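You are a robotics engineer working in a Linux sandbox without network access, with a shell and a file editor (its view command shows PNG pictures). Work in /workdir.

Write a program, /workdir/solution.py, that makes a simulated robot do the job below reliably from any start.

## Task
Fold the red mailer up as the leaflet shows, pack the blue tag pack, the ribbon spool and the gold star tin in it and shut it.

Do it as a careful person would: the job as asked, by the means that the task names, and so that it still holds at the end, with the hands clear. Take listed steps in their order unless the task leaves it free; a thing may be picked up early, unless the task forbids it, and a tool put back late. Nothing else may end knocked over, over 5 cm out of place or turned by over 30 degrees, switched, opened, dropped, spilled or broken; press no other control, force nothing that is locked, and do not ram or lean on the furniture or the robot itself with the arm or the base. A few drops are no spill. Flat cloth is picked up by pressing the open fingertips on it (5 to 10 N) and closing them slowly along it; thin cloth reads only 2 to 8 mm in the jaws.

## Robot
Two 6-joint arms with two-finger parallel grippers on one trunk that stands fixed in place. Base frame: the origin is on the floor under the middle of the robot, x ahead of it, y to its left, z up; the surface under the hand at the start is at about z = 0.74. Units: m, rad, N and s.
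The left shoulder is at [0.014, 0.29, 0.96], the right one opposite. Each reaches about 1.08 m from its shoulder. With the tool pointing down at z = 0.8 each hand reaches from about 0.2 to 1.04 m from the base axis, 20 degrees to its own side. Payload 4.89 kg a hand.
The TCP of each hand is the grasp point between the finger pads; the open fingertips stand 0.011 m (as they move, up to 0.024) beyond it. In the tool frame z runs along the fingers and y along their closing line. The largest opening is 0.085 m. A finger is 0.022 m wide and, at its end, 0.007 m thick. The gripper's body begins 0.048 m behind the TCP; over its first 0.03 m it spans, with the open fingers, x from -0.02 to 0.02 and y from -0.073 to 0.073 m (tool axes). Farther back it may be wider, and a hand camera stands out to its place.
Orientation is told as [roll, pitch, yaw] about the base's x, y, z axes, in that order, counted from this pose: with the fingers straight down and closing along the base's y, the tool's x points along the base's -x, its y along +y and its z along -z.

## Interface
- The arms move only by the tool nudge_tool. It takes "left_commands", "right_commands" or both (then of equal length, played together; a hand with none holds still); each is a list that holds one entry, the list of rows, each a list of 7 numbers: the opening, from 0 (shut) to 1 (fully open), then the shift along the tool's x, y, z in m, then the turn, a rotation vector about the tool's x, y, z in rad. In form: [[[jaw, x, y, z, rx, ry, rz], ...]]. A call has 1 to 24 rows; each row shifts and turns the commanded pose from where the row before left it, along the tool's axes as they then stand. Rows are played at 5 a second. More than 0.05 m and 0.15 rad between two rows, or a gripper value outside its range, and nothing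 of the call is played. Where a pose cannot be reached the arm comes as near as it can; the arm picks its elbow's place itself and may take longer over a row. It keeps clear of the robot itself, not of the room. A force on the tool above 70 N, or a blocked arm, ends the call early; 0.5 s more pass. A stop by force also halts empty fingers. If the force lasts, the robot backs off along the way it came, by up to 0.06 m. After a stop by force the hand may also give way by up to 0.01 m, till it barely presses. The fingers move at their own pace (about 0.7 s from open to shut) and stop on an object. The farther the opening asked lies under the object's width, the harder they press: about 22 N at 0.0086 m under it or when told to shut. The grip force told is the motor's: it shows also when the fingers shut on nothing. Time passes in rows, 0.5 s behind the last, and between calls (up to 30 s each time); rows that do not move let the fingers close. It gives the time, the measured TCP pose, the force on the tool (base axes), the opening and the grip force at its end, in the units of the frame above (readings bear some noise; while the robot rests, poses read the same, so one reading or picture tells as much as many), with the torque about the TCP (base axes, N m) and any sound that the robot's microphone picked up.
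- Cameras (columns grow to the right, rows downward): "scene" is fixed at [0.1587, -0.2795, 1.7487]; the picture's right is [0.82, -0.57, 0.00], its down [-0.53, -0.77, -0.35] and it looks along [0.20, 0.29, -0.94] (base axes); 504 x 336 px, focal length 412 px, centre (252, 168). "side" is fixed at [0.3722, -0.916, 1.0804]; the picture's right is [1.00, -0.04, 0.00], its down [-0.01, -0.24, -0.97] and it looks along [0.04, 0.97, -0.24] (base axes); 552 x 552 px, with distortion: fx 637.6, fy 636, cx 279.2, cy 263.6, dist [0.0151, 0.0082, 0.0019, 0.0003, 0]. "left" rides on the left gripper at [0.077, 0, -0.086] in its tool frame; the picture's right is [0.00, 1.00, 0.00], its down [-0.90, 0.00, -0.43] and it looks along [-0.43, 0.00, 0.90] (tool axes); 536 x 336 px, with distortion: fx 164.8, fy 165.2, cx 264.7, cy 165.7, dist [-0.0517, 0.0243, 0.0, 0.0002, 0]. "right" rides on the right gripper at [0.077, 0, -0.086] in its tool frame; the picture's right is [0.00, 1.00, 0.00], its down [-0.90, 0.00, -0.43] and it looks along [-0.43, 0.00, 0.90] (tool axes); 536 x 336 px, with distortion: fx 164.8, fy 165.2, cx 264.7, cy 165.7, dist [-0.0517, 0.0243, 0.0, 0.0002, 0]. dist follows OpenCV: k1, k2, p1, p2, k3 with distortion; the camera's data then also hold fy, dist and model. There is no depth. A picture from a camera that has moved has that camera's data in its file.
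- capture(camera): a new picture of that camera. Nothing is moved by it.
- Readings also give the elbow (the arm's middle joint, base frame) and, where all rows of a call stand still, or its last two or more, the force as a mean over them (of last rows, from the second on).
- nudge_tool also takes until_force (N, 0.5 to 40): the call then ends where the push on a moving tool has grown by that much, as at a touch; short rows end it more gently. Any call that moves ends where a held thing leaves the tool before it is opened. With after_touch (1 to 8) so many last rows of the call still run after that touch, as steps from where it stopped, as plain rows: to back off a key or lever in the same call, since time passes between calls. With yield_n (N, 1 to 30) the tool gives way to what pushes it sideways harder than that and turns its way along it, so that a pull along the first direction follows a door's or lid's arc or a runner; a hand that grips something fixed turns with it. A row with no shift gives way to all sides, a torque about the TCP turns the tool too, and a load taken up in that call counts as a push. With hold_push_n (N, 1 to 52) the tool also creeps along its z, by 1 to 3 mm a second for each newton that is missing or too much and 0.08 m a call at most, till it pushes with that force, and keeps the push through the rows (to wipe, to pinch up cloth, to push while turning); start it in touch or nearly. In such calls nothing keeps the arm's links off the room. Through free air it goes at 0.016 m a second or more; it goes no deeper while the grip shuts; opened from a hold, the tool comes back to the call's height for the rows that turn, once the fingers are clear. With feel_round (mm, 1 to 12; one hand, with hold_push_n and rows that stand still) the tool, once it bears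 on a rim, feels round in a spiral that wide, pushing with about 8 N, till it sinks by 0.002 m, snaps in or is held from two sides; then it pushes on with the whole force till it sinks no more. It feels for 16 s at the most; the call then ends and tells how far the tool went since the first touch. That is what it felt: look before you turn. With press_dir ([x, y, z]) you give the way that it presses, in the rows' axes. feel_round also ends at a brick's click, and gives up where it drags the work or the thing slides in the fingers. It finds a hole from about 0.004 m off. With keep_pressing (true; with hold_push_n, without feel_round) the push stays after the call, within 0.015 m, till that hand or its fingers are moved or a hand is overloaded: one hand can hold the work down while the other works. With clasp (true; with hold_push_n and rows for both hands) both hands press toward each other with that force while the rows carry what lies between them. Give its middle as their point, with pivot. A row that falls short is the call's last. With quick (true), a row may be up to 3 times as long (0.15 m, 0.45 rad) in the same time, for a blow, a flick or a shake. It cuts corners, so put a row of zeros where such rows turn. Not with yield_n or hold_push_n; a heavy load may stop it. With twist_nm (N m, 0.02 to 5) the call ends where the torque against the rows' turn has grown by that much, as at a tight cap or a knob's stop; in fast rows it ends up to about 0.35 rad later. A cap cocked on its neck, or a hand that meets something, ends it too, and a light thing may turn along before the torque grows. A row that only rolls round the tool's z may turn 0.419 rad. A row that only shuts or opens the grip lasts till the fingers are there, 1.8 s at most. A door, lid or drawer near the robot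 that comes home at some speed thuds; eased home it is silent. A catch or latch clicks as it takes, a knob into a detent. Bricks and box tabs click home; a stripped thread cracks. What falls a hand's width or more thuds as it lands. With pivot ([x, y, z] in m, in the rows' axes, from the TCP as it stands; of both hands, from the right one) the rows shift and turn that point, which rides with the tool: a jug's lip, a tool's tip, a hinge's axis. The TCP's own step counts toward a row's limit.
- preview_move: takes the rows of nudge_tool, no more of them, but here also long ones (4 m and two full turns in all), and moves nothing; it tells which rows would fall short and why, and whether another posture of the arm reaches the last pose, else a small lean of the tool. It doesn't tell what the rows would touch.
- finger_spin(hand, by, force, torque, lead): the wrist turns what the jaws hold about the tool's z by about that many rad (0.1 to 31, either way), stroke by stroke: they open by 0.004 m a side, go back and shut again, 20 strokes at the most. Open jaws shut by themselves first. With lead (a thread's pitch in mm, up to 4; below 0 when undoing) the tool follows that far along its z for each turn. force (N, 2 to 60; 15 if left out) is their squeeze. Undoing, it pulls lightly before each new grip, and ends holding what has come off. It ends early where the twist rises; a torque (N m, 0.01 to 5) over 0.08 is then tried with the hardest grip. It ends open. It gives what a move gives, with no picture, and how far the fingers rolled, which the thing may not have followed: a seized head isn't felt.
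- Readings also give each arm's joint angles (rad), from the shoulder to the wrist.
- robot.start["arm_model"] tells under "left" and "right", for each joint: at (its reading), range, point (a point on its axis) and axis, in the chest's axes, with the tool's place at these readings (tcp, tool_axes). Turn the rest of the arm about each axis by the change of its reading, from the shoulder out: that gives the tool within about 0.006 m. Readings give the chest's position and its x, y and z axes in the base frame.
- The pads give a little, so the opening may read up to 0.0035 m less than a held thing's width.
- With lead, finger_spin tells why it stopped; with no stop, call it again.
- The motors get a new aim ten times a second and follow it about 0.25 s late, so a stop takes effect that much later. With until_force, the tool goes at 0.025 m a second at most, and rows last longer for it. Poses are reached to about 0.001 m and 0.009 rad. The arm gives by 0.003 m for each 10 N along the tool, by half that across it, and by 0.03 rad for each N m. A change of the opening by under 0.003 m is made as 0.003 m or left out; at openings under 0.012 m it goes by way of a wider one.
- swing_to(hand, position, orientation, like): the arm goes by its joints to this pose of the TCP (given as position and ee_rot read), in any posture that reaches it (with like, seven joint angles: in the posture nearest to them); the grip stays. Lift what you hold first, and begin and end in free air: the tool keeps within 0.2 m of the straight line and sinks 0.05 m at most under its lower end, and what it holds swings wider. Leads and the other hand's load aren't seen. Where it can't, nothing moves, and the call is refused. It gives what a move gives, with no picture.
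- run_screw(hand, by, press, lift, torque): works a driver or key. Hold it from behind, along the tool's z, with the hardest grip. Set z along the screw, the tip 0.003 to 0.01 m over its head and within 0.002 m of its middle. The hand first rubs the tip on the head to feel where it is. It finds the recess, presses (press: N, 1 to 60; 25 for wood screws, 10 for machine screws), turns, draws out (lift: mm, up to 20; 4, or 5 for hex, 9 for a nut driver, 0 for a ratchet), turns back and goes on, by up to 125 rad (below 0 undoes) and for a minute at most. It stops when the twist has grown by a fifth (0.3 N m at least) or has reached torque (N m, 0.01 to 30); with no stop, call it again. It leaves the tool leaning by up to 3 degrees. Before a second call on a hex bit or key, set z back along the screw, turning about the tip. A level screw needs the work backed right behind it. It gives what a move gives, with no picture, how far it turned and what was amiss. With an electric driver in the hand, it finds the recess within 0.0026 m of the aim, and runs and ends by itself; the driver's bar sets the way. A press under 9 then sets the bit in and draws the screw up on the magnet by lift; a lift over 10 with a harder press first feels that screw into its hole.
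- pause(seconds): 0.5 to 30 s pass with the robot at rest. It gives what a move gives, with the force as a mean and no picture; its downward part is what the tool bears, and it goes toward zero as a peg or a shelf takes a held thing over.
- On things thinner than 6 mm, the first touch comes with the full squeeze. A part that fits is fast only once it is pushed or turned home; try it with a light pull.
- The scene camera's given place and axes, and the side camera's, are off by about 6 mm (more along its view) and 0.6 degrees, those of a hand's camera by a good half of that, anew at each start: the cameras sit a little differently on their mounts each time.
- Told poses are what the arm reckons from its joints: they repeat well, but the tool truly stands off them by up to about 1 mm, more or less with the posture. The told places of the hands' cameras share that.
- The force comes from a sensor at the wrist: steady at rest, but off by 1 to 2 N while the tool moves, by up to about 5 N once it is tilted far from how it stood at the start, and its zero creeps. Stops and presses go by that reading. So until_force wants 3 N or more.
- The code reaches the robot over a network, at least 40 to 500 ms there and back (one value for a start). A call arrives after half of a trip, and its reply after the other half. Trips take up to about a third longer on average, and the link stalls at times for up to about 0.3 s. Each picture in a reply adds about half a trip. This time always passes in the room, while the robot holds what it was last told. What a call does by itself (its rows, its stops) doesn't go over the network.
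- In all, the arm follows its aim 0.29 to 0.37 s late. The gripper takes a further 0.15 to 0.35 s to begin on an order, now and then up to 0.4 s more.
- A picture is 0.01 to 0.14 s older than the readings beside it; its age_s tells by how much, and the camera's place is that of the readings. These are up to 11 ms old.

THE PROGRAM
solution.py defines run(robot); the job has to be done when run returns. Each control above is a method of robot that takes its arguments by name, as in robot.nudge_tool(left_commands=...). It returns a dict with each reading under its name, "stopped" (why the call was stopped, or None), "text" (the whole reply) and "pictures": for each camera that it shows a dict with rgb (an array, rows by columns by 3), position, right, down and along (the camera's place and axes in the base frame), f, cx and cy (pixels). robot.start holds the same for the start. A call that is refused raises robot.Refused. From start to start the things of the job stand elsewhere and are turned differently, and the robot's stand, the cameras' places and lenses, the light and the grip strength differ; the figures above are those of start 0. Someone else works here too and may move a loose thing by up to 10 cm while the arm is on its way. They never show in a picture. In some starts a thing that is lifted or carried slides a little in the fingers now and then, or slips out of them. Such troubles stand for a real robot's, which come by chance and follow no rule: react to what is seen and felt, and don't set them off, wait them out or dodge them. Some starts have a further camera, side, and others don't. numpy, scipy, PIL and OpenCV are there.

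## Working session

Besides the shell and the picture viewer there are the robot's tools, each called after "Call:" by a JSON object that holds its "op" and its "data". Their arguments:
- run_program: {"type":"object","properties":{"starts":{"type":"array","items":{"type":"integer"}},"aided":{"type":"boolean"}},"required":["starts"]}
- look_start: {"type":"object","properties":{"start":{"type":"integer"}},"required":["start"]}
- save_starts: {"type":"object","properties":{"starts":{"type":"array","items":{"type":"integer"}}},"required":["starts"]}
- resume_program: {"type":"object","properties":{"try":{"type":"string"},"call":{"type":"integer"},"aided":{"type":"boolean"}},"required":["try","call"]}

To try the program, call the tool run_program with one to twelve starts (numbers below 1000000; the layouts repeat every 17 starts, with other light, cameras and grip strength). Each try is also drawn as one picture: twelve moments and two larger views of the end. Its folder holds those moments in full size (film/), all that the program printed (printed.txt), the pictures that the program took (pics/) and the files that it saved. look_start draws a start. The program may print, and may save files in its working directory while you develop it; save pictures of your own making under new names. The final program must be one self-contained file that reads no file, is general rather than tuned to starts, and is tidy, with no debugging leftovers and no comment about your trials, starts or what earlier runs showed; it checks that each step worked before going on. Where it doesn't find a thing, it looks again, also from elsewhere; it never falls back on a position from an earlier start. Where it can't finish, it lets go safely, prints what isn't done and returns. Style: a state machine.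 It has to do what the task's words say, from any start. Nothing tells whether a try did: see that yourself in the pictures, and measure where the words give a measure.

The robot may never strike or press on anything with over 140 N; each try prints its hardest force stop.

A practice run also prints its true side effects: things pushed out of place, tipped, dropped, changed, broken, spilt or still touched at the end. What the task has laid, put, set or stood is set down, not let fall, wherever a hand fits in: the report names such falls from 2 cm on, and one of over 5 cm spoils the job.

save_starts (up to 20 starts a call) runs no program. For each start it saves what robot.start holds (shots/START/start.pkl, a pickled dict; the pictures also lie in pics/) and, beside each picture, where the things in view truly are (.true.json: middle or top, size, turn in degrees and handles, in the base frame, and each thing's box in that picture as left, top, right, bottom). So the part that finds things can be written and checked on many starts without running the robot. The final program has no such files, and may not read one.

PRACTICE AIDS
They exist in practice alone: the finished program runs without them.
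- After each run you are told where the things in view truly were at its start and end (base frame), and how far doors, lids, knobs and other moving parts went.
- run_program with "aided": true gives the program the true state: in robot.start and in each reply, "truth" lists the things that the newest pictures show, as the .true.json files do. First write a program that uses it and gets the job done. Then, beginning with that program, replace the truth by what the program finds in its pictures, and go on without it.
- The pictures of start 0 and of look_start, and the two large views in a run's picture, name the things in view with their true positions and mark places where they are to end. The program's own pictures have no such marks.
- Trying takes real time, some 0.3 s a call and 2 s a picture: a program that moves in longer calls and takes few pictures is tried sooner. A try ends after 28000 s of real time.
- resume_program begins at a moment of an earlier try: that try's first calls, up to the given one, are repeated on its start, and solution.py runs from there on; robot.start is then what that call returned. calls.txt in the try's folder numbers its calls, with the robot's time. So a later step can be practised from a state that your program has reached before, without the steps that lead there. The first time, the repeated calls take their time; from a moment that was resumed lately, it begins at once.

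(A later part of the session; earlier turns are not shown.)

```bash
cd /workdir && cat dev/src/60_job*
```

```text
# --------------------------------------------------------------------- the state machine

class Job(Bench):
    """Each state does one step, checks it and returns the next state with its arguments."""

    ATTEMPTS = 4

    def __init__(self, robot):
        super().__init__(robot)
        self.visits = Counter()
        self.attempt = 0
        self.place = None
        self.goods = {}
        self.packed = []

    def run(self, state=('search',)):
        while state:
            self.attempt = self.visits[state]
            self.visits[state] += 1
            label = ' '.join([state[0].replace('_', ' ')] + [HAND.get(a, a) for a in state[1:]])
            if self.attempt == self.ATTEMPTS:
                self.let_go()
                print(f'Not done: "{label}" and the steps after it.')
                return
            print(label)
            try:
                state = self.step(state)
            except Setback as setback:
                print(f'  setback: {setback}')
                self.let_go()
        print('The mailer is folded, packed and shut.')

    def step(self, state):
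        return getattr(self, state[0])(*state[1:])

    def face(self, x, y):
        """Lays the next moves out around a point of the table, square to the robot."""
        self.arms.frame = turn(Z, -90), vec(np.clip(x, 540, 700), np.clip(y, -150, 250), 0)

    def spot_goods(self, pictures):
        """Notes where the unpacked goods are and returns the names of those in sight."""
        seen = {}
        for name in GOODS.keys() - self.packed:
            foot, score = self.eyes.find_good(pictures, GOODS[name])
            if score > 0.1:
                seen[name] = foot
        self.goods.update(seen)
        return seen.keys()

    def search(self):
        """Finds the flat blank, from new viewpoints if need be."""
        if self.attempt:
            self.face(560, (100, 250, -150)[self.attempt - 1])
            self.arms.glide_both({side: [parked(side)] for side in HAND})
            pictures = self.pictures()
        else:
            self.face(560, 100)
            pictures = [Picture(*item) for item in self.arms.robot.start['pictures'].items()
                        if item[0] != 'side']
        self.shape = self.eyes.find_blank(pictures)
        self.spot_goods(pictures)
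        expect(self.eyes.agreement(pictures, self.shape) > 0.5, 'no flat blank in sight')
        return 'survey',

    def survey(self):
        """Views the blank from several poses, which also calibrates the cameras."""
        axes, origin = frame_of(self.shape)
        self.face(*(origin + 100 * axes[:, 1])[:2])
        pictures = []
        for view in (lambda side: Pose(vec(side * 160, -30, 230), leaning(side, 28, 0, side * X), 0),
                     lambda side: Pose(vec(side * 170, -40, 150), leaning(side, 10), 0),
                     parked):
            self.arms.glide_both({side: [view(side)] for side in HAND})
            pictures += self.pictures(('left', 'right'))
        pictures += self.pictures(('scene',))
        self.shape = self.eyes.find_blank(pictures[-3:])
        shape, doubt = self.eyes.refine(pictures, self.shape, [], learn=True)
        expect(min(self.eyes.agreement([p], shape) for p in pictures[:-1]) > 0.7
               and max(doubt.values()) < 2, 'the views of the blank disagree')
        self.adopt(shape)
        self.spot_goods(pictures[-3:])
        self.place = self.eyes.find_room(pictures, shape, self.goods.values())
        return 'raise_lid',

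    def raise_lid(self):
        """Lifts the lid by its flap, slides the blank to the work place, creases the back wall."""
        side, arms = LEFT, self.arms
        if self.attempt:
            self.look({'back wall': (0, 0, 100), 'flap': (0, 0, 60)})
            if self.shape['back wall'] > 60:
                return 'set_back_wall',
        edge = Edge((side * 15, WALL_Y + DEPTH + LID), Y, FLAP, side * X)
        bracing = leaning(-side, 42)
        arms.glide_both({-side: [Pose(vec(-side * 20, 185, 120), bracing, 0)],
                         side: [Pose(vec(side * 60, 270, 150), edge.axes, 25.5)]})
        self.look()
        self.pin(-side, (-side * 20, 185), bracing)
        if self.shape['flap'] < 15:
            self.crease(side, edge, 9 + self.attempt)
        self.take_edge(side, edge)
        self.unpin()
        self.pin(-side, (-side * 20, 20), bracing, 20)
        arms.move(side, [carrying_lid(side, a) for a in range(4, 61, 7)])
        self.expect_card(side)
        self.slide_to(dict(self.shape, **dict(zip(PLACE, self.place))))
        arms.move(side, [carrying_lid(side, a) for a in (50, 40, 32)])
        self.unpin()
        self.pin(-side, (-side * 160, 0), leaning(-side, 32), 35)
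        self.holder = -side, 'strip'
        arms.move(side, [carrying_lid(side, a) for a in (*range(40, 132, 7), 131, 131)])
        self.expect_card(side)
        arms.wait(3)
        arms.move(side, [carrying_lid(side, a) for a in range(123, 76, -8)])
        arms.grip(side, 42)
        here = arms.pose(side)
        arms.glide(side, [Pose(here.tip - 50 * here.axes[:, 2]), Pose(vec(side * 170, -20, 280))])
        self.park(side)
        self.look({'back wall': (0, 72, 100), 'flap': (-10, 12, 60)})
        expect(self.shape['back wall'] > 60, 'the back wall did not stay up')
        return 'set_back_wall',

    def slide_to(self, shape):
        """Both hands take the mailer along to a new place."""
        (axes, origin), target = self.arms.frame, frame_of(shape)[1]
        shift, swing = (target - origin) @ axes, wrap(shape['yaw'] - self.shape['yaw'])
        count = int(np.linalg.norm(shift) / 15 + abs(swing) / 4) + 2
        shares = np.arange(1, count + 1) / count
        poses = {side: self.arms.pose(side) for side in HAND}
        self.arms.move_both({
            side: [Pose(turn(Z, k * swing) @ pose.tip + k * shift, turn(Z, k * swing) @ pose.axes)
                   for k in shares] for side, pose in poses.items()})
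        self.adopt(shape)

    def overbend(self):
        """Angles to push a wall through; slow at the end, where its ears have to give way."""
        return [*range(92, 135, 7), *np.linspace(136, 168 + 2 * self.attempt, 18)]

    def set_back_wall(self):
        """Bends the back wall far over, so that it springs back to upright."""
        side, arms = LEFT, self.arms
        self.hold(-side, 'strip')
        behind = WALL_Y + 75 + 193 * max(0, cos(self.shape['back wall']))

        def at(angle):
            return Pose(vec(side * 15, WALL_Y + 6, HALF_CARD) + 60 * vec(0, cos(angle), sin(angle)))

        arms.glide(side, [Pose(vec(side * 215, -20, 150), leaning(side, 0, 0, side * X), 0),
                          Pose(vec(side * 215, behind, 130)), Pose(vec(side * 15, behind, 125))])
        arms.move(side, [Pose(vec(side * 15, 110, 100))], step=20)
        arms.move(side, [at(a) for a in self.overbend()], step=15)
        arms.wait(4)
        arms.glide(side, [at(a) for a in range(160, 90, -10)]
                   + [Pose(vec(side * 15, 90, 100)), Pose(vec(side * 15, 140, 130)),
                      Pose(vec(side * 215, 140, 140)), Pose(vec(side * 215, -20, 160))])
        self.park(side)
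        self.look({'back wall': (50, 92, 110),
                   **{ear_name(s, BACK): (-70, -38, 10) for s in HAND}})
        expect(self.shape['back wall'] > 86, 'the back wall leans back')
        return 'set_front_wall',

    def set_front_wall(self):
        """Creases the front wall and bends it far over, so that it springs back to upright."""
        side, arms = RIGHT, self.arms
        if self.attempt:
            self.look({'front wall': (0, 0, 110)})
        self.hold(-side, 'floor')
        edge = Edge((side * 35, -WALL_Y), -Y, FRONT_HEIGHT, side * X)
        arms.glide(side, [Pose(vec(side * 190, -150, 150), edge.axes, 25.5),
                          Pose(vec(side * 35, -150, 90))])
        if self.shape['front wall'] < 15:
            self.crease(side, edge, 9 + self.attempt)
        self.push_up(side, edge, 88, 12)
        gap, axes = 17, leaning(side, 0, 20, side * X)

        def at(angle):
            return Pose(edge.point(angle, 60, HALF_CARD) + gap / 2 * vec(0, cos(20), sin(20)),
                        axes, gap)

        arms.move(side, [at(a) for a in self.overbend()])
        arms.wait(4)
        arms.glide(side, [at(a) for a in range(156, 85, -10)]
                   + [Pose(at(86).tip + 50 * Z), Pose(vec(side * 150, -90, 150))])
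        self.park(side)
        self.look({'front wall': (0, 92, 110),
                   **{ear_name(s, FRONT): (-70, -38, 10) for s in HAND}})
        expect(self.shape['front wall'] > 86, 'the front wall leans out')
        return 'fold_ears', RIGHT

    def fold_ears(self, side):
        """Turns both ears of one side in, past square for their spring."""
        arms = self.arms
        self.hold(-side, 'inside')
        arms.glide(side, [Pose(vec(side * 200, -10, 125), leaning(side, 47))])
        for end in (BACK, FRONT):
            arms.glide(side, [Pose(vec(side * 195, end * 130, 40)),
                              Pose(vec(side * 118, end * 130, 14))])
            arms.move(side, [poking_ear(side, end, a) for a in (*range(-20, 146, 11), 152)], step=15)
            arms.wait(4)
            arms.glide(side, [poking_ear(side, end, a) for a in (135, 115, 95, 75)]
                       + [Pose(poking_ear(side, end, 75).tip + vec(side * 70, 0, 15))])
        self.park(side)
        ears = [ear_name(side, end) for end in WALL]
        self.look(dict.fromkeys(ears, (-50, 88, 110)))
        expect(min(self.shape[ear] for ear in ears) > 60, 'an ear sticks out')
        return ('fold_ears', LEFT) if side == RIGHT else ('raise_side', LEFT)

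    def raise_side(self, side):
        """Creases the inner wall, then lifts the outer wall by it."""
        arms, outer, inner = self.arms, part(side, 'outer'), part(side, 'inner')
        if self.attempt:
            self.look({outer: (0, 0, 70), inner: (0, 0, 70)})
        self.hold(-side, 'inside')
        if self.shape[outer] < 25:
            edge = Edge((side * INNER_X, SIDE_GRIP_Y), side * X, INNER_HEIGHT, -Y)
            arms.glide(side, [Pose(vec(side * 235, -20, 100), edge.axes, 25.5)])
            if self.shape[inner] < 15:
                self.crease(side, edge, 8.5 + self.attempt)
            self.take_edge(side, edge)
            arms.move(side, [carrying_side(side, a, 80 + a / 8) for a in (*range(16, 87, 7), 86, 86)])
            self.expect_card(side)
            arms.glide(side, [carrying_side(side, *pose) for pose in (
                (86, 90, 32, 21), (86, 90, 32, 21), (70, 85, 45, 25), (55, 80, 60, 25),
                (45, 70, 85, 30))], step=15)
            self.park(side)
            self.look({outer: (0, 42, 70), inner: (0, 26, 70)})
            expect(self.shape[outer] > 25, 'the outer wall did not stay up')
        return 'square_walls', side

    def square_walls(self, side):
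        """Pushes sagging walls upright, or their ears would block the side walls' roll."""
        arms = self.arms
        self.hold(-side, 'inside')
        for end, (x, y, z) in ((FRONT, (78, 71, 55)), (BACK, (110, 69, 140))):
            if self.shape[WALL[end]] < 85.5:
                clear = end * (y + z / 2 + 10)
                way = [Pose(vec(side * 210, -20, 130), leaning(side, 65)),
                       Pose(vec(side * 200, clear, z + 10)), Pose(vec(side * x, clear, z))]
                arms.glide(side, way)
                arms.move(side, [Pose(vec(side * x, end * y, z))], step=8)
                arms.wait(4)
                arms.glide(side, way[::-1])
                self.park(side)
                self.look({WALL[end]: (60, 90, 100)})
        expect(self.attempt or min(self.shape[wall] for wall in WALL.values()) > 84, 'a wall sags')
        return 'roll_side', side

    def roll_side(self, side):
        """Rolls the inner wall over the ears and presses its tabs into the floor's slots."""
        arms = self.arms
        outer, rim, inner = (part(side, name) for name in ('outer', 'rim', 'inner'))
        self.hold(-side, 'inside')
        arms.glide(side, [straddling_side(side, (246, 104), (215, 130)),
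                          straddling_side(side, (242, 26), (205, 78))])
        arms.move(side, [straddling_side(side, (172, 26), (135, 78)),
                         straddling_side(side, (137, 36), (100, 88))], step=15)
        arms.move(side, [straddling_side(side, (116, 47), (80, 98)),
                         rolling(side, 50, 42, 60, 0)], step=10)
        arms.move(side, [rolling(side, angle, 42, height, forward) for angle, height, forward in (
            (65, 60, 5), (80, 59, 11), (95, 57, 17), (110, 53, 22), (122, 49, 25))])
        arms.move(side, [rolling(side, *pose) for pose in (
            (135, 45, 44), (141, 46, 41), (147, 47, 38), (152, 48, 35), (157, 49, 33),
            (161, 50, 30), (165, 51, 28), (168, 52, 26), (171, 53, 24))])
        arms.move(side, [Pose(vec(side * 90, 20, z), leaning(side, 0, 25), 13.6)
                         for z in (26, 26, 26, 20)])
        arms.clicks = 0
        arms.press(side, 15, 6)
        for _ in range(3):
            arms.grip(side, 0, 5)
            arms.press(side, 45, 6)
            arms.press(side, 45, 8, gap=17)
            if arms.clicks:
                break
        tip = arms.pose(side).tip
        arms.glide(side, [Pose(tip + 30 * Z, None, 30)])
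        arms.glide(side, [Pose(tip + 110 * Z)])
        self.park(side)
        self.look({outer: (30, 90, 95), rim: (0, 90, 95), inner: (20, 90, 130)})
        expect(self.shape[outer] > 80, 'the side wall sprang open')
        locked = {outer, rim, inner, *(ear_name(side, end) for end in WALL)}
        self.shape.update(dict.fromkeys(locked, 90.0))
        self.loose -= locked
        return ('raise_side', RIGHT) if side == LEFT else ('pack', PACK.name)

    def pack(self, name):
        """Picks one good up and sets it down on the mailer's floor."""
        good, arms = GOODS[name], self.arms
        self.clear()
        self.look()
        try:
            side = self.approach(good)
            self.pick(side, good)
        finally:
            arms.frame = frame_of(self.shape)
        self.set_down(side, good)
        if good is PACK:
            self.push_aside(side)
        arms.glide(side, [Pose(vec(0, -20, 135), leaning(side, 0), 60)])
        self.pictures()
        self.packed.append(name)
        left = [other for other in GOODS if other not in self.packed]
        return ('pack', left[0]) if left else ('fold_wing', LEFT)

    def look_for(self, good):
        """Looks down where the good was last seen, then all round the mailer."""
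        axes, origin = frame_of(self.shape)
        spots = [(330, -120), (-330, -120), (0, -170), (400, -20), (-400, -20)]
        if good.name in self.goods:
            seen = (self.goods[good.name] - origin) @ axes
            spots.insert(0, np.clip(seen[:2], (-400, -180), (400, -20)))
        for x, y in spots:
< truncated lines 311-332 >
...tures[1:], good, near, [0, BOARD])
            twist = 0 if good.round else wrap(yaw - heading, 180)
            if np.linalg.norm((foot - aimed)[:2]) < 15 and abs(twist) < 15:
                self.arms.frame = turn(Z, heading + twist), foot
                return side
        raise Setback(f'the {good.name} does not stay in one place')

    def way_to(self, side, good, foot, heading):
        """From above, to a hover over a good and on to its grip; in the mailer's frame."""
        axes, origin = frame_of(self.shape)
        tool = turn(Z, wrap(heading - self.shape['yaw'])) @ leaning(side, 0, good.lean)
        grip = (foot - origin) @ axes + good.grip
        tip = self.arms.pose(side).tip
        return [Pose(vec(*tip[:2], max(tip[2], 130))), Pose(grip + 125 * Z, tool, OPEN),
                Pose(grip + 60 * Z), Pose(grip)]

    def choose_grasp(self, good, foot, yaw, side):
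        """The hand and heading that reach a good with most room for the fingers."""
        axes, origin = frame_of(self.shape)

        def awkwardness(heading):
            ends = np.outer((1, -1), turn(Z, heading)[:, 0])
            cost = abs(wrap(heading - self.shape['yaw'])) / 90
            for name, other in self.goods.items():
                if name != good.name and name not in self.packed:
                    gaps = np.linalg.norm(foot + ends * (good.width / 2 + 16) - other, axis=1)
                    cost += np.maximum(GOODS[name].length / 2 + 10 - gaps, 0).sum()
            outside = np.abs((foot + 70 * ends - origin) @ axes)[:, :2] - (95, 63)
            return cost + np.maximum(20 - outside.max(axis=1), 0).sum()

        headings = self.shape['yaw'] + np.arange(0, 360, 30) if good.round else (yaw, yaw + 180)
        near = RIGHT if (foot - origin) @ axes[:, 0] > 0 else LEFT
        for hand in [side] if side else (near, -near):
            for heading in sorted(headings, key=awkwardness):
                if self.arms.reaches(hand, self.way_to(hand, good, foot, heading)):
                    return hand, heading
        raise Setback(f'the {good.name} is out of reach')

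    def pick(self, side, good):
        arms, axes = self.arms, leaning(side, 0, good.lean)
        arms.glide(side, [Pose(vec(0, 0, z), axes, good.width + 18) for z in (50, 26)])
        expect(not arms.move(side, [Pose(good.grip)], step=5, until_force=6),
               f'a finger came down on the {good.name}')
        arms.grip(side, good.width - 10, 6)
        self.expect_good(side, good)
        arms.glide(side, [Pose(vec(0, 0, 25)), Pose(vec(0, 0, 105))], step=20, laden=True)
        self.expect_good(side, good)

    def expect_good(self, side, good):
        expect(-5 < self.arms.width(side) - good.width < 5, f'the {good.name} is not in the hand')

    def set_down(self, side, good):
        """Lowers a good till it touches the floor, further forward if it meets another good."""
        arms, axes = self.arms, leaning(side, 0, good.lean)

        def above(height, forward=0):
            return Pose(good.spot + good.grip - forward * Y - axes[:, 2] * height / cos(good.lean))

        arms.glide(side, [Pose(vec(side * 215, -40, 110), axes), above(100)], laden=True)
        self.pictures((HAND[side],))
        for forward in (0, 3, 6):
            arms.glide(side, [above(22, forward)], laden=True)
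            self.expect_good(side, good)
            arms.move(side, [above(-5, forward)], step=4, until_force=4, laden=True)
            if arms.pose(side).tip[2] < above(12).tip[2]:
                break
        arms.grip(side, good.width + 6, 5)
        arms.glide(side, [above(28 if good is PACK else 100, forward)], step=20)

    def push_aside(self, side):
        """Slides the tag pack toward the left wall to make room for the round goods."""
        arms, (x, y, floor) = self.arms, PACK.spot
        reach = PACK.width / 2 + 12
        arms.glide(side, [Pose(vec(x + reach + 6, y, 32), None, 0)] * 4
                   + [Pose(vec(x + reach + 6, y, floor + 5))])
        arms.move(side, [Pose(vec(PACK_ASIDE + reach, y, floor + 5))], step=6)
        arms.glide(side, [Pose(vec(0, y, 20)), Pose(vec(0, -8, 110))])

    def fold_wing(self, side):
        """Folds a wing of the lid nearly flat, so that it springs back to square."""
        arms, wing = self.arms, part(side, 'wing')
        self.hold(-side, 'astride')
        arms.glide(side, [Pose(vec(side * 210, -30, 140), leaning(side, 68)),
                          Pose(vec(side * 200, 90, 125)), poking_wing(side, 0, 14)])
        arms.move(side, [poking_wing(side, a)
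                         for a in (0, 8, 16, 24, 32, *range(45, 151, 15), 160, 168, 174)])
        arms.wait(5)
        arms.glide(side, [poking_wing(side, a) for a in (155, 135, 115, 95, 75)]
                   + [Pose(poking_wing(side, 75).tip + vec(side * 65, -30, 15))])
        self.park(side)
        self.look({wing: (0, 95, 115)})
        expect(self.shape[wing] > 86, 'the wing stands too wide')
        return ('fold_wing', RIGHT) if side == LEFT else ('bend_flap',)

    def bend_flap(self):
        """Bends the flap square by a pinch; its spring has to hold the lid shut later."""
        side, arms = RIGHT, self.arms
        self.hold(-side, 'rim')
        start = self.shape['flap']

        def at(angle, gap=0, radius=44):
            return pinching(LID_HINGE + vec(side * 20, 0, LID), Y, 90 + angle, radius, side * X, gap)

        over = at(start, 60, 90)
        arms.glide(side, [over._replace(tip=vec(side * 150, 20, 285)), over, at(start, 60)])
        arms.move(side, [at(start, gap) for gap in (42, 25, 8, 0, 0, 0, 0)])
        self.expect_card(side)
        arms.move(side, [at(a) for a in (*np.linspace(start, 88, 7), 88, 88, 88)])
        arms.glide(side, [at(a) for a in (75, 62, 52)] + [at(52, 34)] * 4
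                   + [at(46, 34, 95), Pose(vec(side * 170, -30, 270))])
        self.park(side)
        self.look({'flap': (0, 45, 70)})
        expect(self.shape['flap'] > 32, 'the flap did not stay bent')
        return 'shut_lid',

    def shut_lid(self):
        """Lowers the lid with the flap held in, so that it passes inside the front wall."""
        side, arms = RIGHT, self.arms
        if self.attempt:
            self.look({'lid': (0, 0, 92), 'flap': (20, 55, 110)})
        self.hold(-side, 'rim')
        lid = self.shape['lid']
        first = bending_flap(side, lid, 25)
        arms.glide(side, [Pose(vec(side * 170, -30, 285)),
                          first._replace(tip=vec(*first.tip[:2], 285)), first])
        arms.move(side, [bending_flap(side, lid, a) for a in (40, 55, 70, 80, 90, 99, 107)])
        arms.move(side, [lowering_lid(side, a, 108, 15, 40) for a in range(2, 23, 4) if a > lid]
                  + [Pose(arms.pose(side).tip)] * (lid >= 22))
        jammed = arms.move(side, [lowering_lid(side, *pose) for pose in (
            (28, 110, 20, 39), (34, 112, 25, 38), (40, 114, 30, 37), (46, 115, 35, 36),
            (52, 116, 40, 34), (56, 116, 42, 32), (60, 116, 44, 30), (64, 114, 45, 28),
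            (68, 110, 45, 26)) if pose[0] > lid], until_force=14)
        expect(not jammed, 'the lid jams')
        arms.move(side, [pressing_lid(side, a, behind, span) for a, behind, span in (
            (69, 45, (55, 5)), (72, 40, (60, 0)), (76, 35, (60, -5)), (80, 30, (60, -8)),
            (85, 25, (60, -10)))])
        arms.move(side, [pressing_lid(side, a, 25, (60, -10)) for a in range(88, 97, 2)],
                  until_force=15)
        arms.wait(8)
        tip = arms.pose(side).tip
        arms.glide(side, [Pose(tip + 40 * Z), Pose(tip + vec(side * 100, 0, 100))])
        return 'inspect',

    def inspect(self):
        """With the hands clear, the lid has to stay down."""
        self.clear()
        self.arms.wait(5)
        self.look({'lid': (0, 90, 92), 'flap': (20, 90, 110)})
        return None if self.shape['lid'] > 85 else ('shut_lid',)


def run(robot):
    Job(robot).run()
```

```bash
cd /workdir && sed -n 300,340p dev/src/60_job.py; cat dev/build.sh dev/tail.py dev/sum.py dev/ed.py dev/pt.py
```

```text
        left = [other for other in GOODS if other not in self.packed]
        return ('pack', left[0]) if left else ('fold_wing', LEFT)

    def look_for(self, good):
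        """Looks down where the good was last seen, then all round the mailer."""
        axes, origin = frame_of(self.shape)
        spots = [(330, -120), (-330, -120), (0, -170), (400, -20), (-400, -20)]
        if good.name in self.goods:
            seen = (self.goods[good.name] - origin) @ axes
            spots.insert(0, np.clip(seen[:2], (-400, -180), (400, -20)))
        for x, y in spots:
            side = RIGHT if x > -40 else LEFT
            path = [Pose(vec(x, y, 200), leaning(side, 0), OPEN)]
            if self.arms.reaches(side, path):
                self.arms.glide(side, path)
                pictures = self.pictures((HAND[side], 'scene'))
                if good.name in self.spot_goods(pictures):
                    return self.eyes.fit_good(pictures, good, self.goods[good.name], [BOARD])
                self.park(side)
        raise Setback(f'the {good.name} is not in sight')

    def approach(self, good):
        """Hovers over a good until a close picture shows it right under the fingers."""
        foot, yaw, _ = self.look_for(good)
        side = None
        for _ in range(4):
            side, heading = self.choose_grasp(good, foot, yaw, side)
            self.park(-side)
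            self.arms.glide(side, self.way_to(side, good, foot, heading)[:-1])
            aimed, pictures = foot, self.pictures(('scene', HAND[side]))
            near, score = self.eyes.find_good(pictures, good, foot[:2] - 180, foot[:2] + 180)
            expect(score > 0.1, f'the {good.name} is not in sight')
            foot, yaw, _ = self.eyes.fit_good(pictures[1:], good, near, [0, BOARD])
            twist = 0 if good.round else wrap(yaw - heading, 180)
            if np.linalg.norm((foot - aimed)[:2]) < 15 and abs(twist) < 15:
                self.arms.frame = turn(Z, heading + twist), foot
                return side
        raise Setback(f'the {good.name} does not stay in one place')

    def way_to(self, side, good, foot, heading):
        """From above, to a hover over a good and on to its grip; in the mailer's frame."""
#!/bin/bash
# build.sh final | build.sh dev [RESUME] [STOP] [ATTEMPTS]
cd /workdir; cat dev/src/*.py > solution.py
if [ "$1" = dev ]; then echo "RESUME, STOP, ONCE = ${2:-None}, '${3}', ${4:-0}" >> solution.py; cat dev/tail.py >> solution.py; fi


# ======================================================================= dev only
import pickle, glob, time, os
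np.set_printoptions(precision=1, suppress=True, linewidth=250)
SHORT = {'front wall': 'F', 'back wall': 'B', 'lid': 'lid', 'flap': 'tk'}
TRUE = {'front wall': 'front wall', 'back wall': 'back wall', 'lid': 'lid', 'flap': 'tuck flap'}
for _s in ('right', 'left'):
    for _k, _t, _c in (('wing', 'lid wing', 'w'), ('back ear', 'back ear', 'be'), ('front ear', 'front ear', 'fe'),
                       ('outer', 'outer wall', 'o'), ('rim', 'wall top', 't'), ('inner', 'inner wall', 'i')):
        SHORT[f'{_s} {_k}'] = _s[0].upper() + _c; TRUE[f'{_s} {_k}'] = f'{_s} {_t}'
LOG = open('log.txt', 'w', buffering=1)
_print = print
def print(*a): _print(*a); _print(*a, file=LOG)
def log(*a): _print(*a, file=LOG)
class Spy:
    def __init__(s, robot, n=0):
        s.r, s.n, s.start, s.Refused, s.truth, s.job, s.prev, s.prevg = robot, n, robot.start, robot.Refused, {}, None, {}, {}
        s.note(robot.start)
    def note(s, L): s.truth.update({t['name']: t for t in L.get('truth', [])})
    def true(s):
        d = {k: s.truth['red mailer ' + v]['now'] for k, v in TRUE.items() if 'red mailer ' + v in s.truth}
        if 'red mailer' in s.truth:
            m = s.truth['red mailer']; d.update(x=m['centre'][0] * 1e3, y=m['centre'][1] * 1e3, yaw=m['yaw'])
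        return d
    def __getattr__(s, name):
        def f(**kw):
            import sys
            s.n += 1; L = getattr(s.r, name)(**kw); s.note(L)
            if name == 'preview_move': log(f'#{s.n} preview', L['text'][:150].replace('\n', ' ')); return L
            fr = sys._getframe(1); where = []
            while fr and len(where) < 1:
                if isinstance(fr.f_locals.get('self'), Bench): where.append(f'{fr.f_code.co_name}:{fr.f_lineno}')
                fr = fr.f_back
            t = f'#{s.n} {where[0] if where else ""}'
            if name == 'capture':
                if os.path.exists('/workdir/dev/pt.py'): pickle.dump((kw['camera'], s.truth), open(f'truth_{s.n}.pkl', 'wb'))
                t = None
            else:
                A, o = s.job.arms.frame; t += f" t{L['time']:.0f}"
                for h in ('left', 'right'):
                    if h + '_commands' in kw or name == 'pause':
                        R = Rotation.from_euler('xyz', L[h + '_ee_rot']).as_matrix() @ HANGING; w = L[h + '_grip_width'] * 1e3
                        tip = (np.array(L[h + '_position']) * 1e3 - TABLE + R[:, 2] * overhang(w) - o) @ A
                        F = np.array(L[h + '_contact_force']) @ A
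                        t += f" {h[0]}({tip[0]:.1f},{tip[1]:.1f},{tip[2]:.1f})" + (f" F({F[0]:.0f},{F[1]:.0f},{F[2]:.0f})" if np.abs(F).max() > 2 else '') + (f' w{w:.1f}' if w > .4 else '')
                st = L['stopped'] or ''
                t += ' TOUCH' if 'as much as was asked' in st else ' LEFT' if 'held thing left' in st else ' ' + st[:150] if st else ''
                t += ''.join(' !' + l[:200] for l in L['text'].split('\n') if 'hear' in l or 'out of reach' in l)
            d = s.true(); ch = ''
            for k, v in d.items():
                if abs(v - s.prev.get(k, 0)) >= 1.5: ch += f' {SHORT.get(k, k)}={v:.0f}'; s.prev[k] = v
            if s.job and s.job.shape:
                A, o = frame_of(s.job.shape)
                for g in GOODS:
                    if g in s.truth:
                        c = np.array(s.truth[g]['centre']) * 1e3 - TABLE
                        if np.linalg.norm(c - s.prevg.get(g, c + 9)) > 2:
                            s.prevg[g] = c; q = (c - o) @ A; ch += f" {g.split()[-1]}({q[0]:.0f},{q[1]:.0f},{q[2]:.0f}" + (f" tilt{s.truth[g]['tilt']}" if s.truth[g]['tilt'] else '') + ')'
            if t or ch: log(t or f'#{s.n}', '>>' + ch if ch else '')
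            return L
        return f
class DevJob(Job):
    def step(self, state):
        spy = self.arms.robot; d = {k: v for k, v in self.__dict__.items() if k not in ('arms', 'eyes', 'step', 'ATTEMPTS')}
        d['visits'] = self.visits - Counter([state])
        a = {k: v for k, v in self.arms.__dict__.items() if k != 'robot'}; a['aim'] = {k: tuple(v) for k, v in a['aim'].items()}
        a['reading'] = {k: v for k, v in a['reading'].items() if k != 'pictures'}
        pickle.dump((state, d, a, self.eyes.mounts, spy.truth), open(f'state_{spy.n}.pkl', 'wb'))
        log(f'=== {state} after call {spy.n}')
        return super().step(state)
    def adopt(self, shape):
        super().adopt(shape); d = self.arms.robot.true()
        log(f'   saw', ' '.join(f"{SHORT.get(k, k)}={shape[k]:.0f}" + (f"({shape[k] - d[k]:+.1f})" if k in d else '') for k in (*PLACE, *sorted(self.loose))), 'agree %.2f' % getattr(self.eyes, 'agreed', 0))
_agreement = Eyes.agreement
def _agree(self, *a): self.agreed = _agreement(self, *a); return self.agreed
Eyes.agreement = _agree
_find, _fit = Eyes.find_good, Eyes.fit_good
def _true(g): 
    t = SPY[0].truth.get(g.name); return (np.array(t['centre']) * 1e3 - TABLE - 8 * Z, t['yaw']) if t else (np.zeros(3), 0)
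def _findw(self, p, g, *a):
    r = _find(self, p, g, *a); e = (r[0] - _true(g)[0])[:2]
    if np.linalg.norm(e) > 12 or r[1] < 0.13: log(f'   find {g.colour} score {r[1]:.2f} err', e.round(), [q.camera for q in p])
    return r
def _fitw(self, p, g, *a):
    r = _fit(self, p, g, *a); c, yaw = _true(g); log(f'   fit {g.colour} {r[2]:.2f} err', r[0] - c, '' if g.round else round(wrap(r[1] - yaw, 90), 1)); return r
Eyes.find_good, Eyes.fit_good = _findw, _fitw
SPY = []
def run(robot):
    spy = Spy(robot, RESUME[1] if RESUME else 0); state = ('search',)
    if RESUME:
        state, d, a, mounts, spy.truth = pickle.load(open(glob.glob(f'/workdir/runs/{RESUME[0]:03d}_*{RESUME[2]}')[0] + f'/state_{RESUME[1]}.pkl', 'rb'))
        spy.start = dict(a['reading'], **robot.start); job = DevJob(spy); job.__dict__.update(d); job.eyes.mounts = mounts
        job.arms.__dict__.update(a, aim={k: Pose(*v) for k, v in a['aim'].items()})
    else: job = DevJob(spy)
    spy.job = job; SPY.append(spy)
    if STOP:
        step = job.step
        job.step = lambda st: None if st[0] == STOP or ' '.join(map(str, st)) == STOP else step(st)
    if ONCE: job.ATTEMPTS = ONCE
    job.run(state)
# sum.py RUN : one line per start with the key true values after each state, plus anomalies
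import sys,glob,re
KEY={'raise_lid':['B','tk'],'set_back_wall':['B'],'set_front_wall':['F','B'],'fold_ears':['sbe','sfe'],'raise_side':['so','si'],'square_walls':['F','B'],
 'roll_side':['st','si'],'pack':['g'],'fold_wing':['sw'],'bend_flap':['tk'],'shut_lid':['lid'],'inspect':['lid','tk','F','B','Lw','Rw','pack','spool','tin']}
for run in sys.argv[1:]:
  for f in sorted(glob.glob(f'/workdir/runs/{run}*/log.txt')):
    T={};out=[];st=None;notes=[];fmax=(0,'');t=0;amin=1;emax=0
    def close():
        if st:
            s='R' if st[1:]==(1,) else 'L'
            ks=[(st[1].split()[-1] if k=='g' else s+k[1:] if k[0]=='s' and k!='spool' else k) for k in KEY.get(st[0],[])]
            if ks: out.append(' '.join(f'{k}={T.get(k,0)}' for k in ks))
    for l in open(f):
        l=l.rstrip()
        m=re.match(r'=== (\(.*\)) after call (\d+)',l)
        if m: close(); st=eval(m[1]); call=m[2]; continue
        if '>>' in l:
            c=l.split('>>')[1]; T.update(re.findall(r'(\w+)=(-?\d+)',c)); T.update(re.findall(r'(\w+)(\([^)]*\))',c))
        m=re.search(r' t(\d+) ',l)
        if m: t=m[1]
        for a in re.findall(r'F\(([^)]*)\)',l):
            v=sum(float(x)**2 for x in a.split(','))**.5
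            if v>fmax[0]: fmax=(round(v),l.split()[1])
        if 'saw' in l:
            amin=min(amin,float(l.split()[-1])); emax=max([emax]+[abs(float(e)) for e in re.findall(r' [xy]=-?\d+\(([^)]*)\)',l)])
        if 'setback' in l or 'Not done' in l or 'could not' in l: notes.append(f'{st}@{call}: {l.strip()[:200]}')
        elif re.search(r'heard: (?!click)|out of reach',l) or ' find ' in l and st[0]=='pack': notes.append(l.strip()[:160])
    close()
    print(f.split('/')[-2],f't={t} Fmax={fmax} agree>={amin} poserr<={emax}\n   ',' | '.join(out))
    for n in notes[:int(__import__('os').environ.get('N',8))]: print('    !',n)
import glob
def sub(old,new):
    hits=[f for f in glob.glob('/workdir/dev/src/*.py')+['/workdir/dev/tail.py'] if old in open(f).read()]
    assert len(hits)==1 and open(hits[0]).read().count(old)==1,(hits,old[:70])
    s=open(hits[0]).read(); open(hits[0],'w').write(s.replace(old,new))
# offline perception helpers
import glob,json,pickle,time,sys
exec(''.join(open(f).read() for f in sorted(glob.glob('/workdir/dev/src/[0-2]*.py'))))
np.set_printoptions(precision=2,suppress=True,linewidth=200)
def load(f):
    c=json.load(open(f[:-4]+'.json')); c['rgb']=cv2.imread(f)[...,::-1]; p=Picture(f[:-4].split('_')[-1],c); p.file=f; return p
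def truth(n):
    d={}
    for f in glob.glob(f'/workdir/shots/{n}/pics/*.true.json'):
        for t in json.load(open(f))['things']: d[t['name']]=t
    return d
def draw(e,p,shape,sc=2):
    im=cv2.resize(cv2.imread(p.file),None,fx=sc,fy=sc,interpolation=cv2.INTER_CUBIC)
    for n,(A,o) in unfold(shape).items():
        px=(e.project(p,PANELS[n].border@A.T+o)+0.5)*sc-0.5
        cv2.polylines(im,[np.round(px*8).astype(np.int32)],True,(255,255,0),1,cv2.LINE_AA,3)
    names,local,normal,target=e.edges(p,shape,4); at=e.project(p,place_points(unfold(shape),names,local))
    for q in at+normal*(target-(at*normal).sum(1))[:,None]: cv2.circle(im,tuple(np.round(((q+.5)*sc-.5)*8).astype(int)),8,(0,255,0),-1,cv2.LINE_AA,3)
    return im
def sheet(ims,n,out='/workdir/tmp/a.png'):
    H=max(i.shape[0] for i in ims);W=max(i.shape[1] for i in ims);M=np.zeros((H*((len(ims)+n-1)//n),W*n,3),np.uint8)
    for k,i in enumerate(ims): M[k//n*H:k//n*H+i.shape[0],k%n*W:k%n*W+i.shape[1]]=i
    cv2.imwrite(out,M)
```

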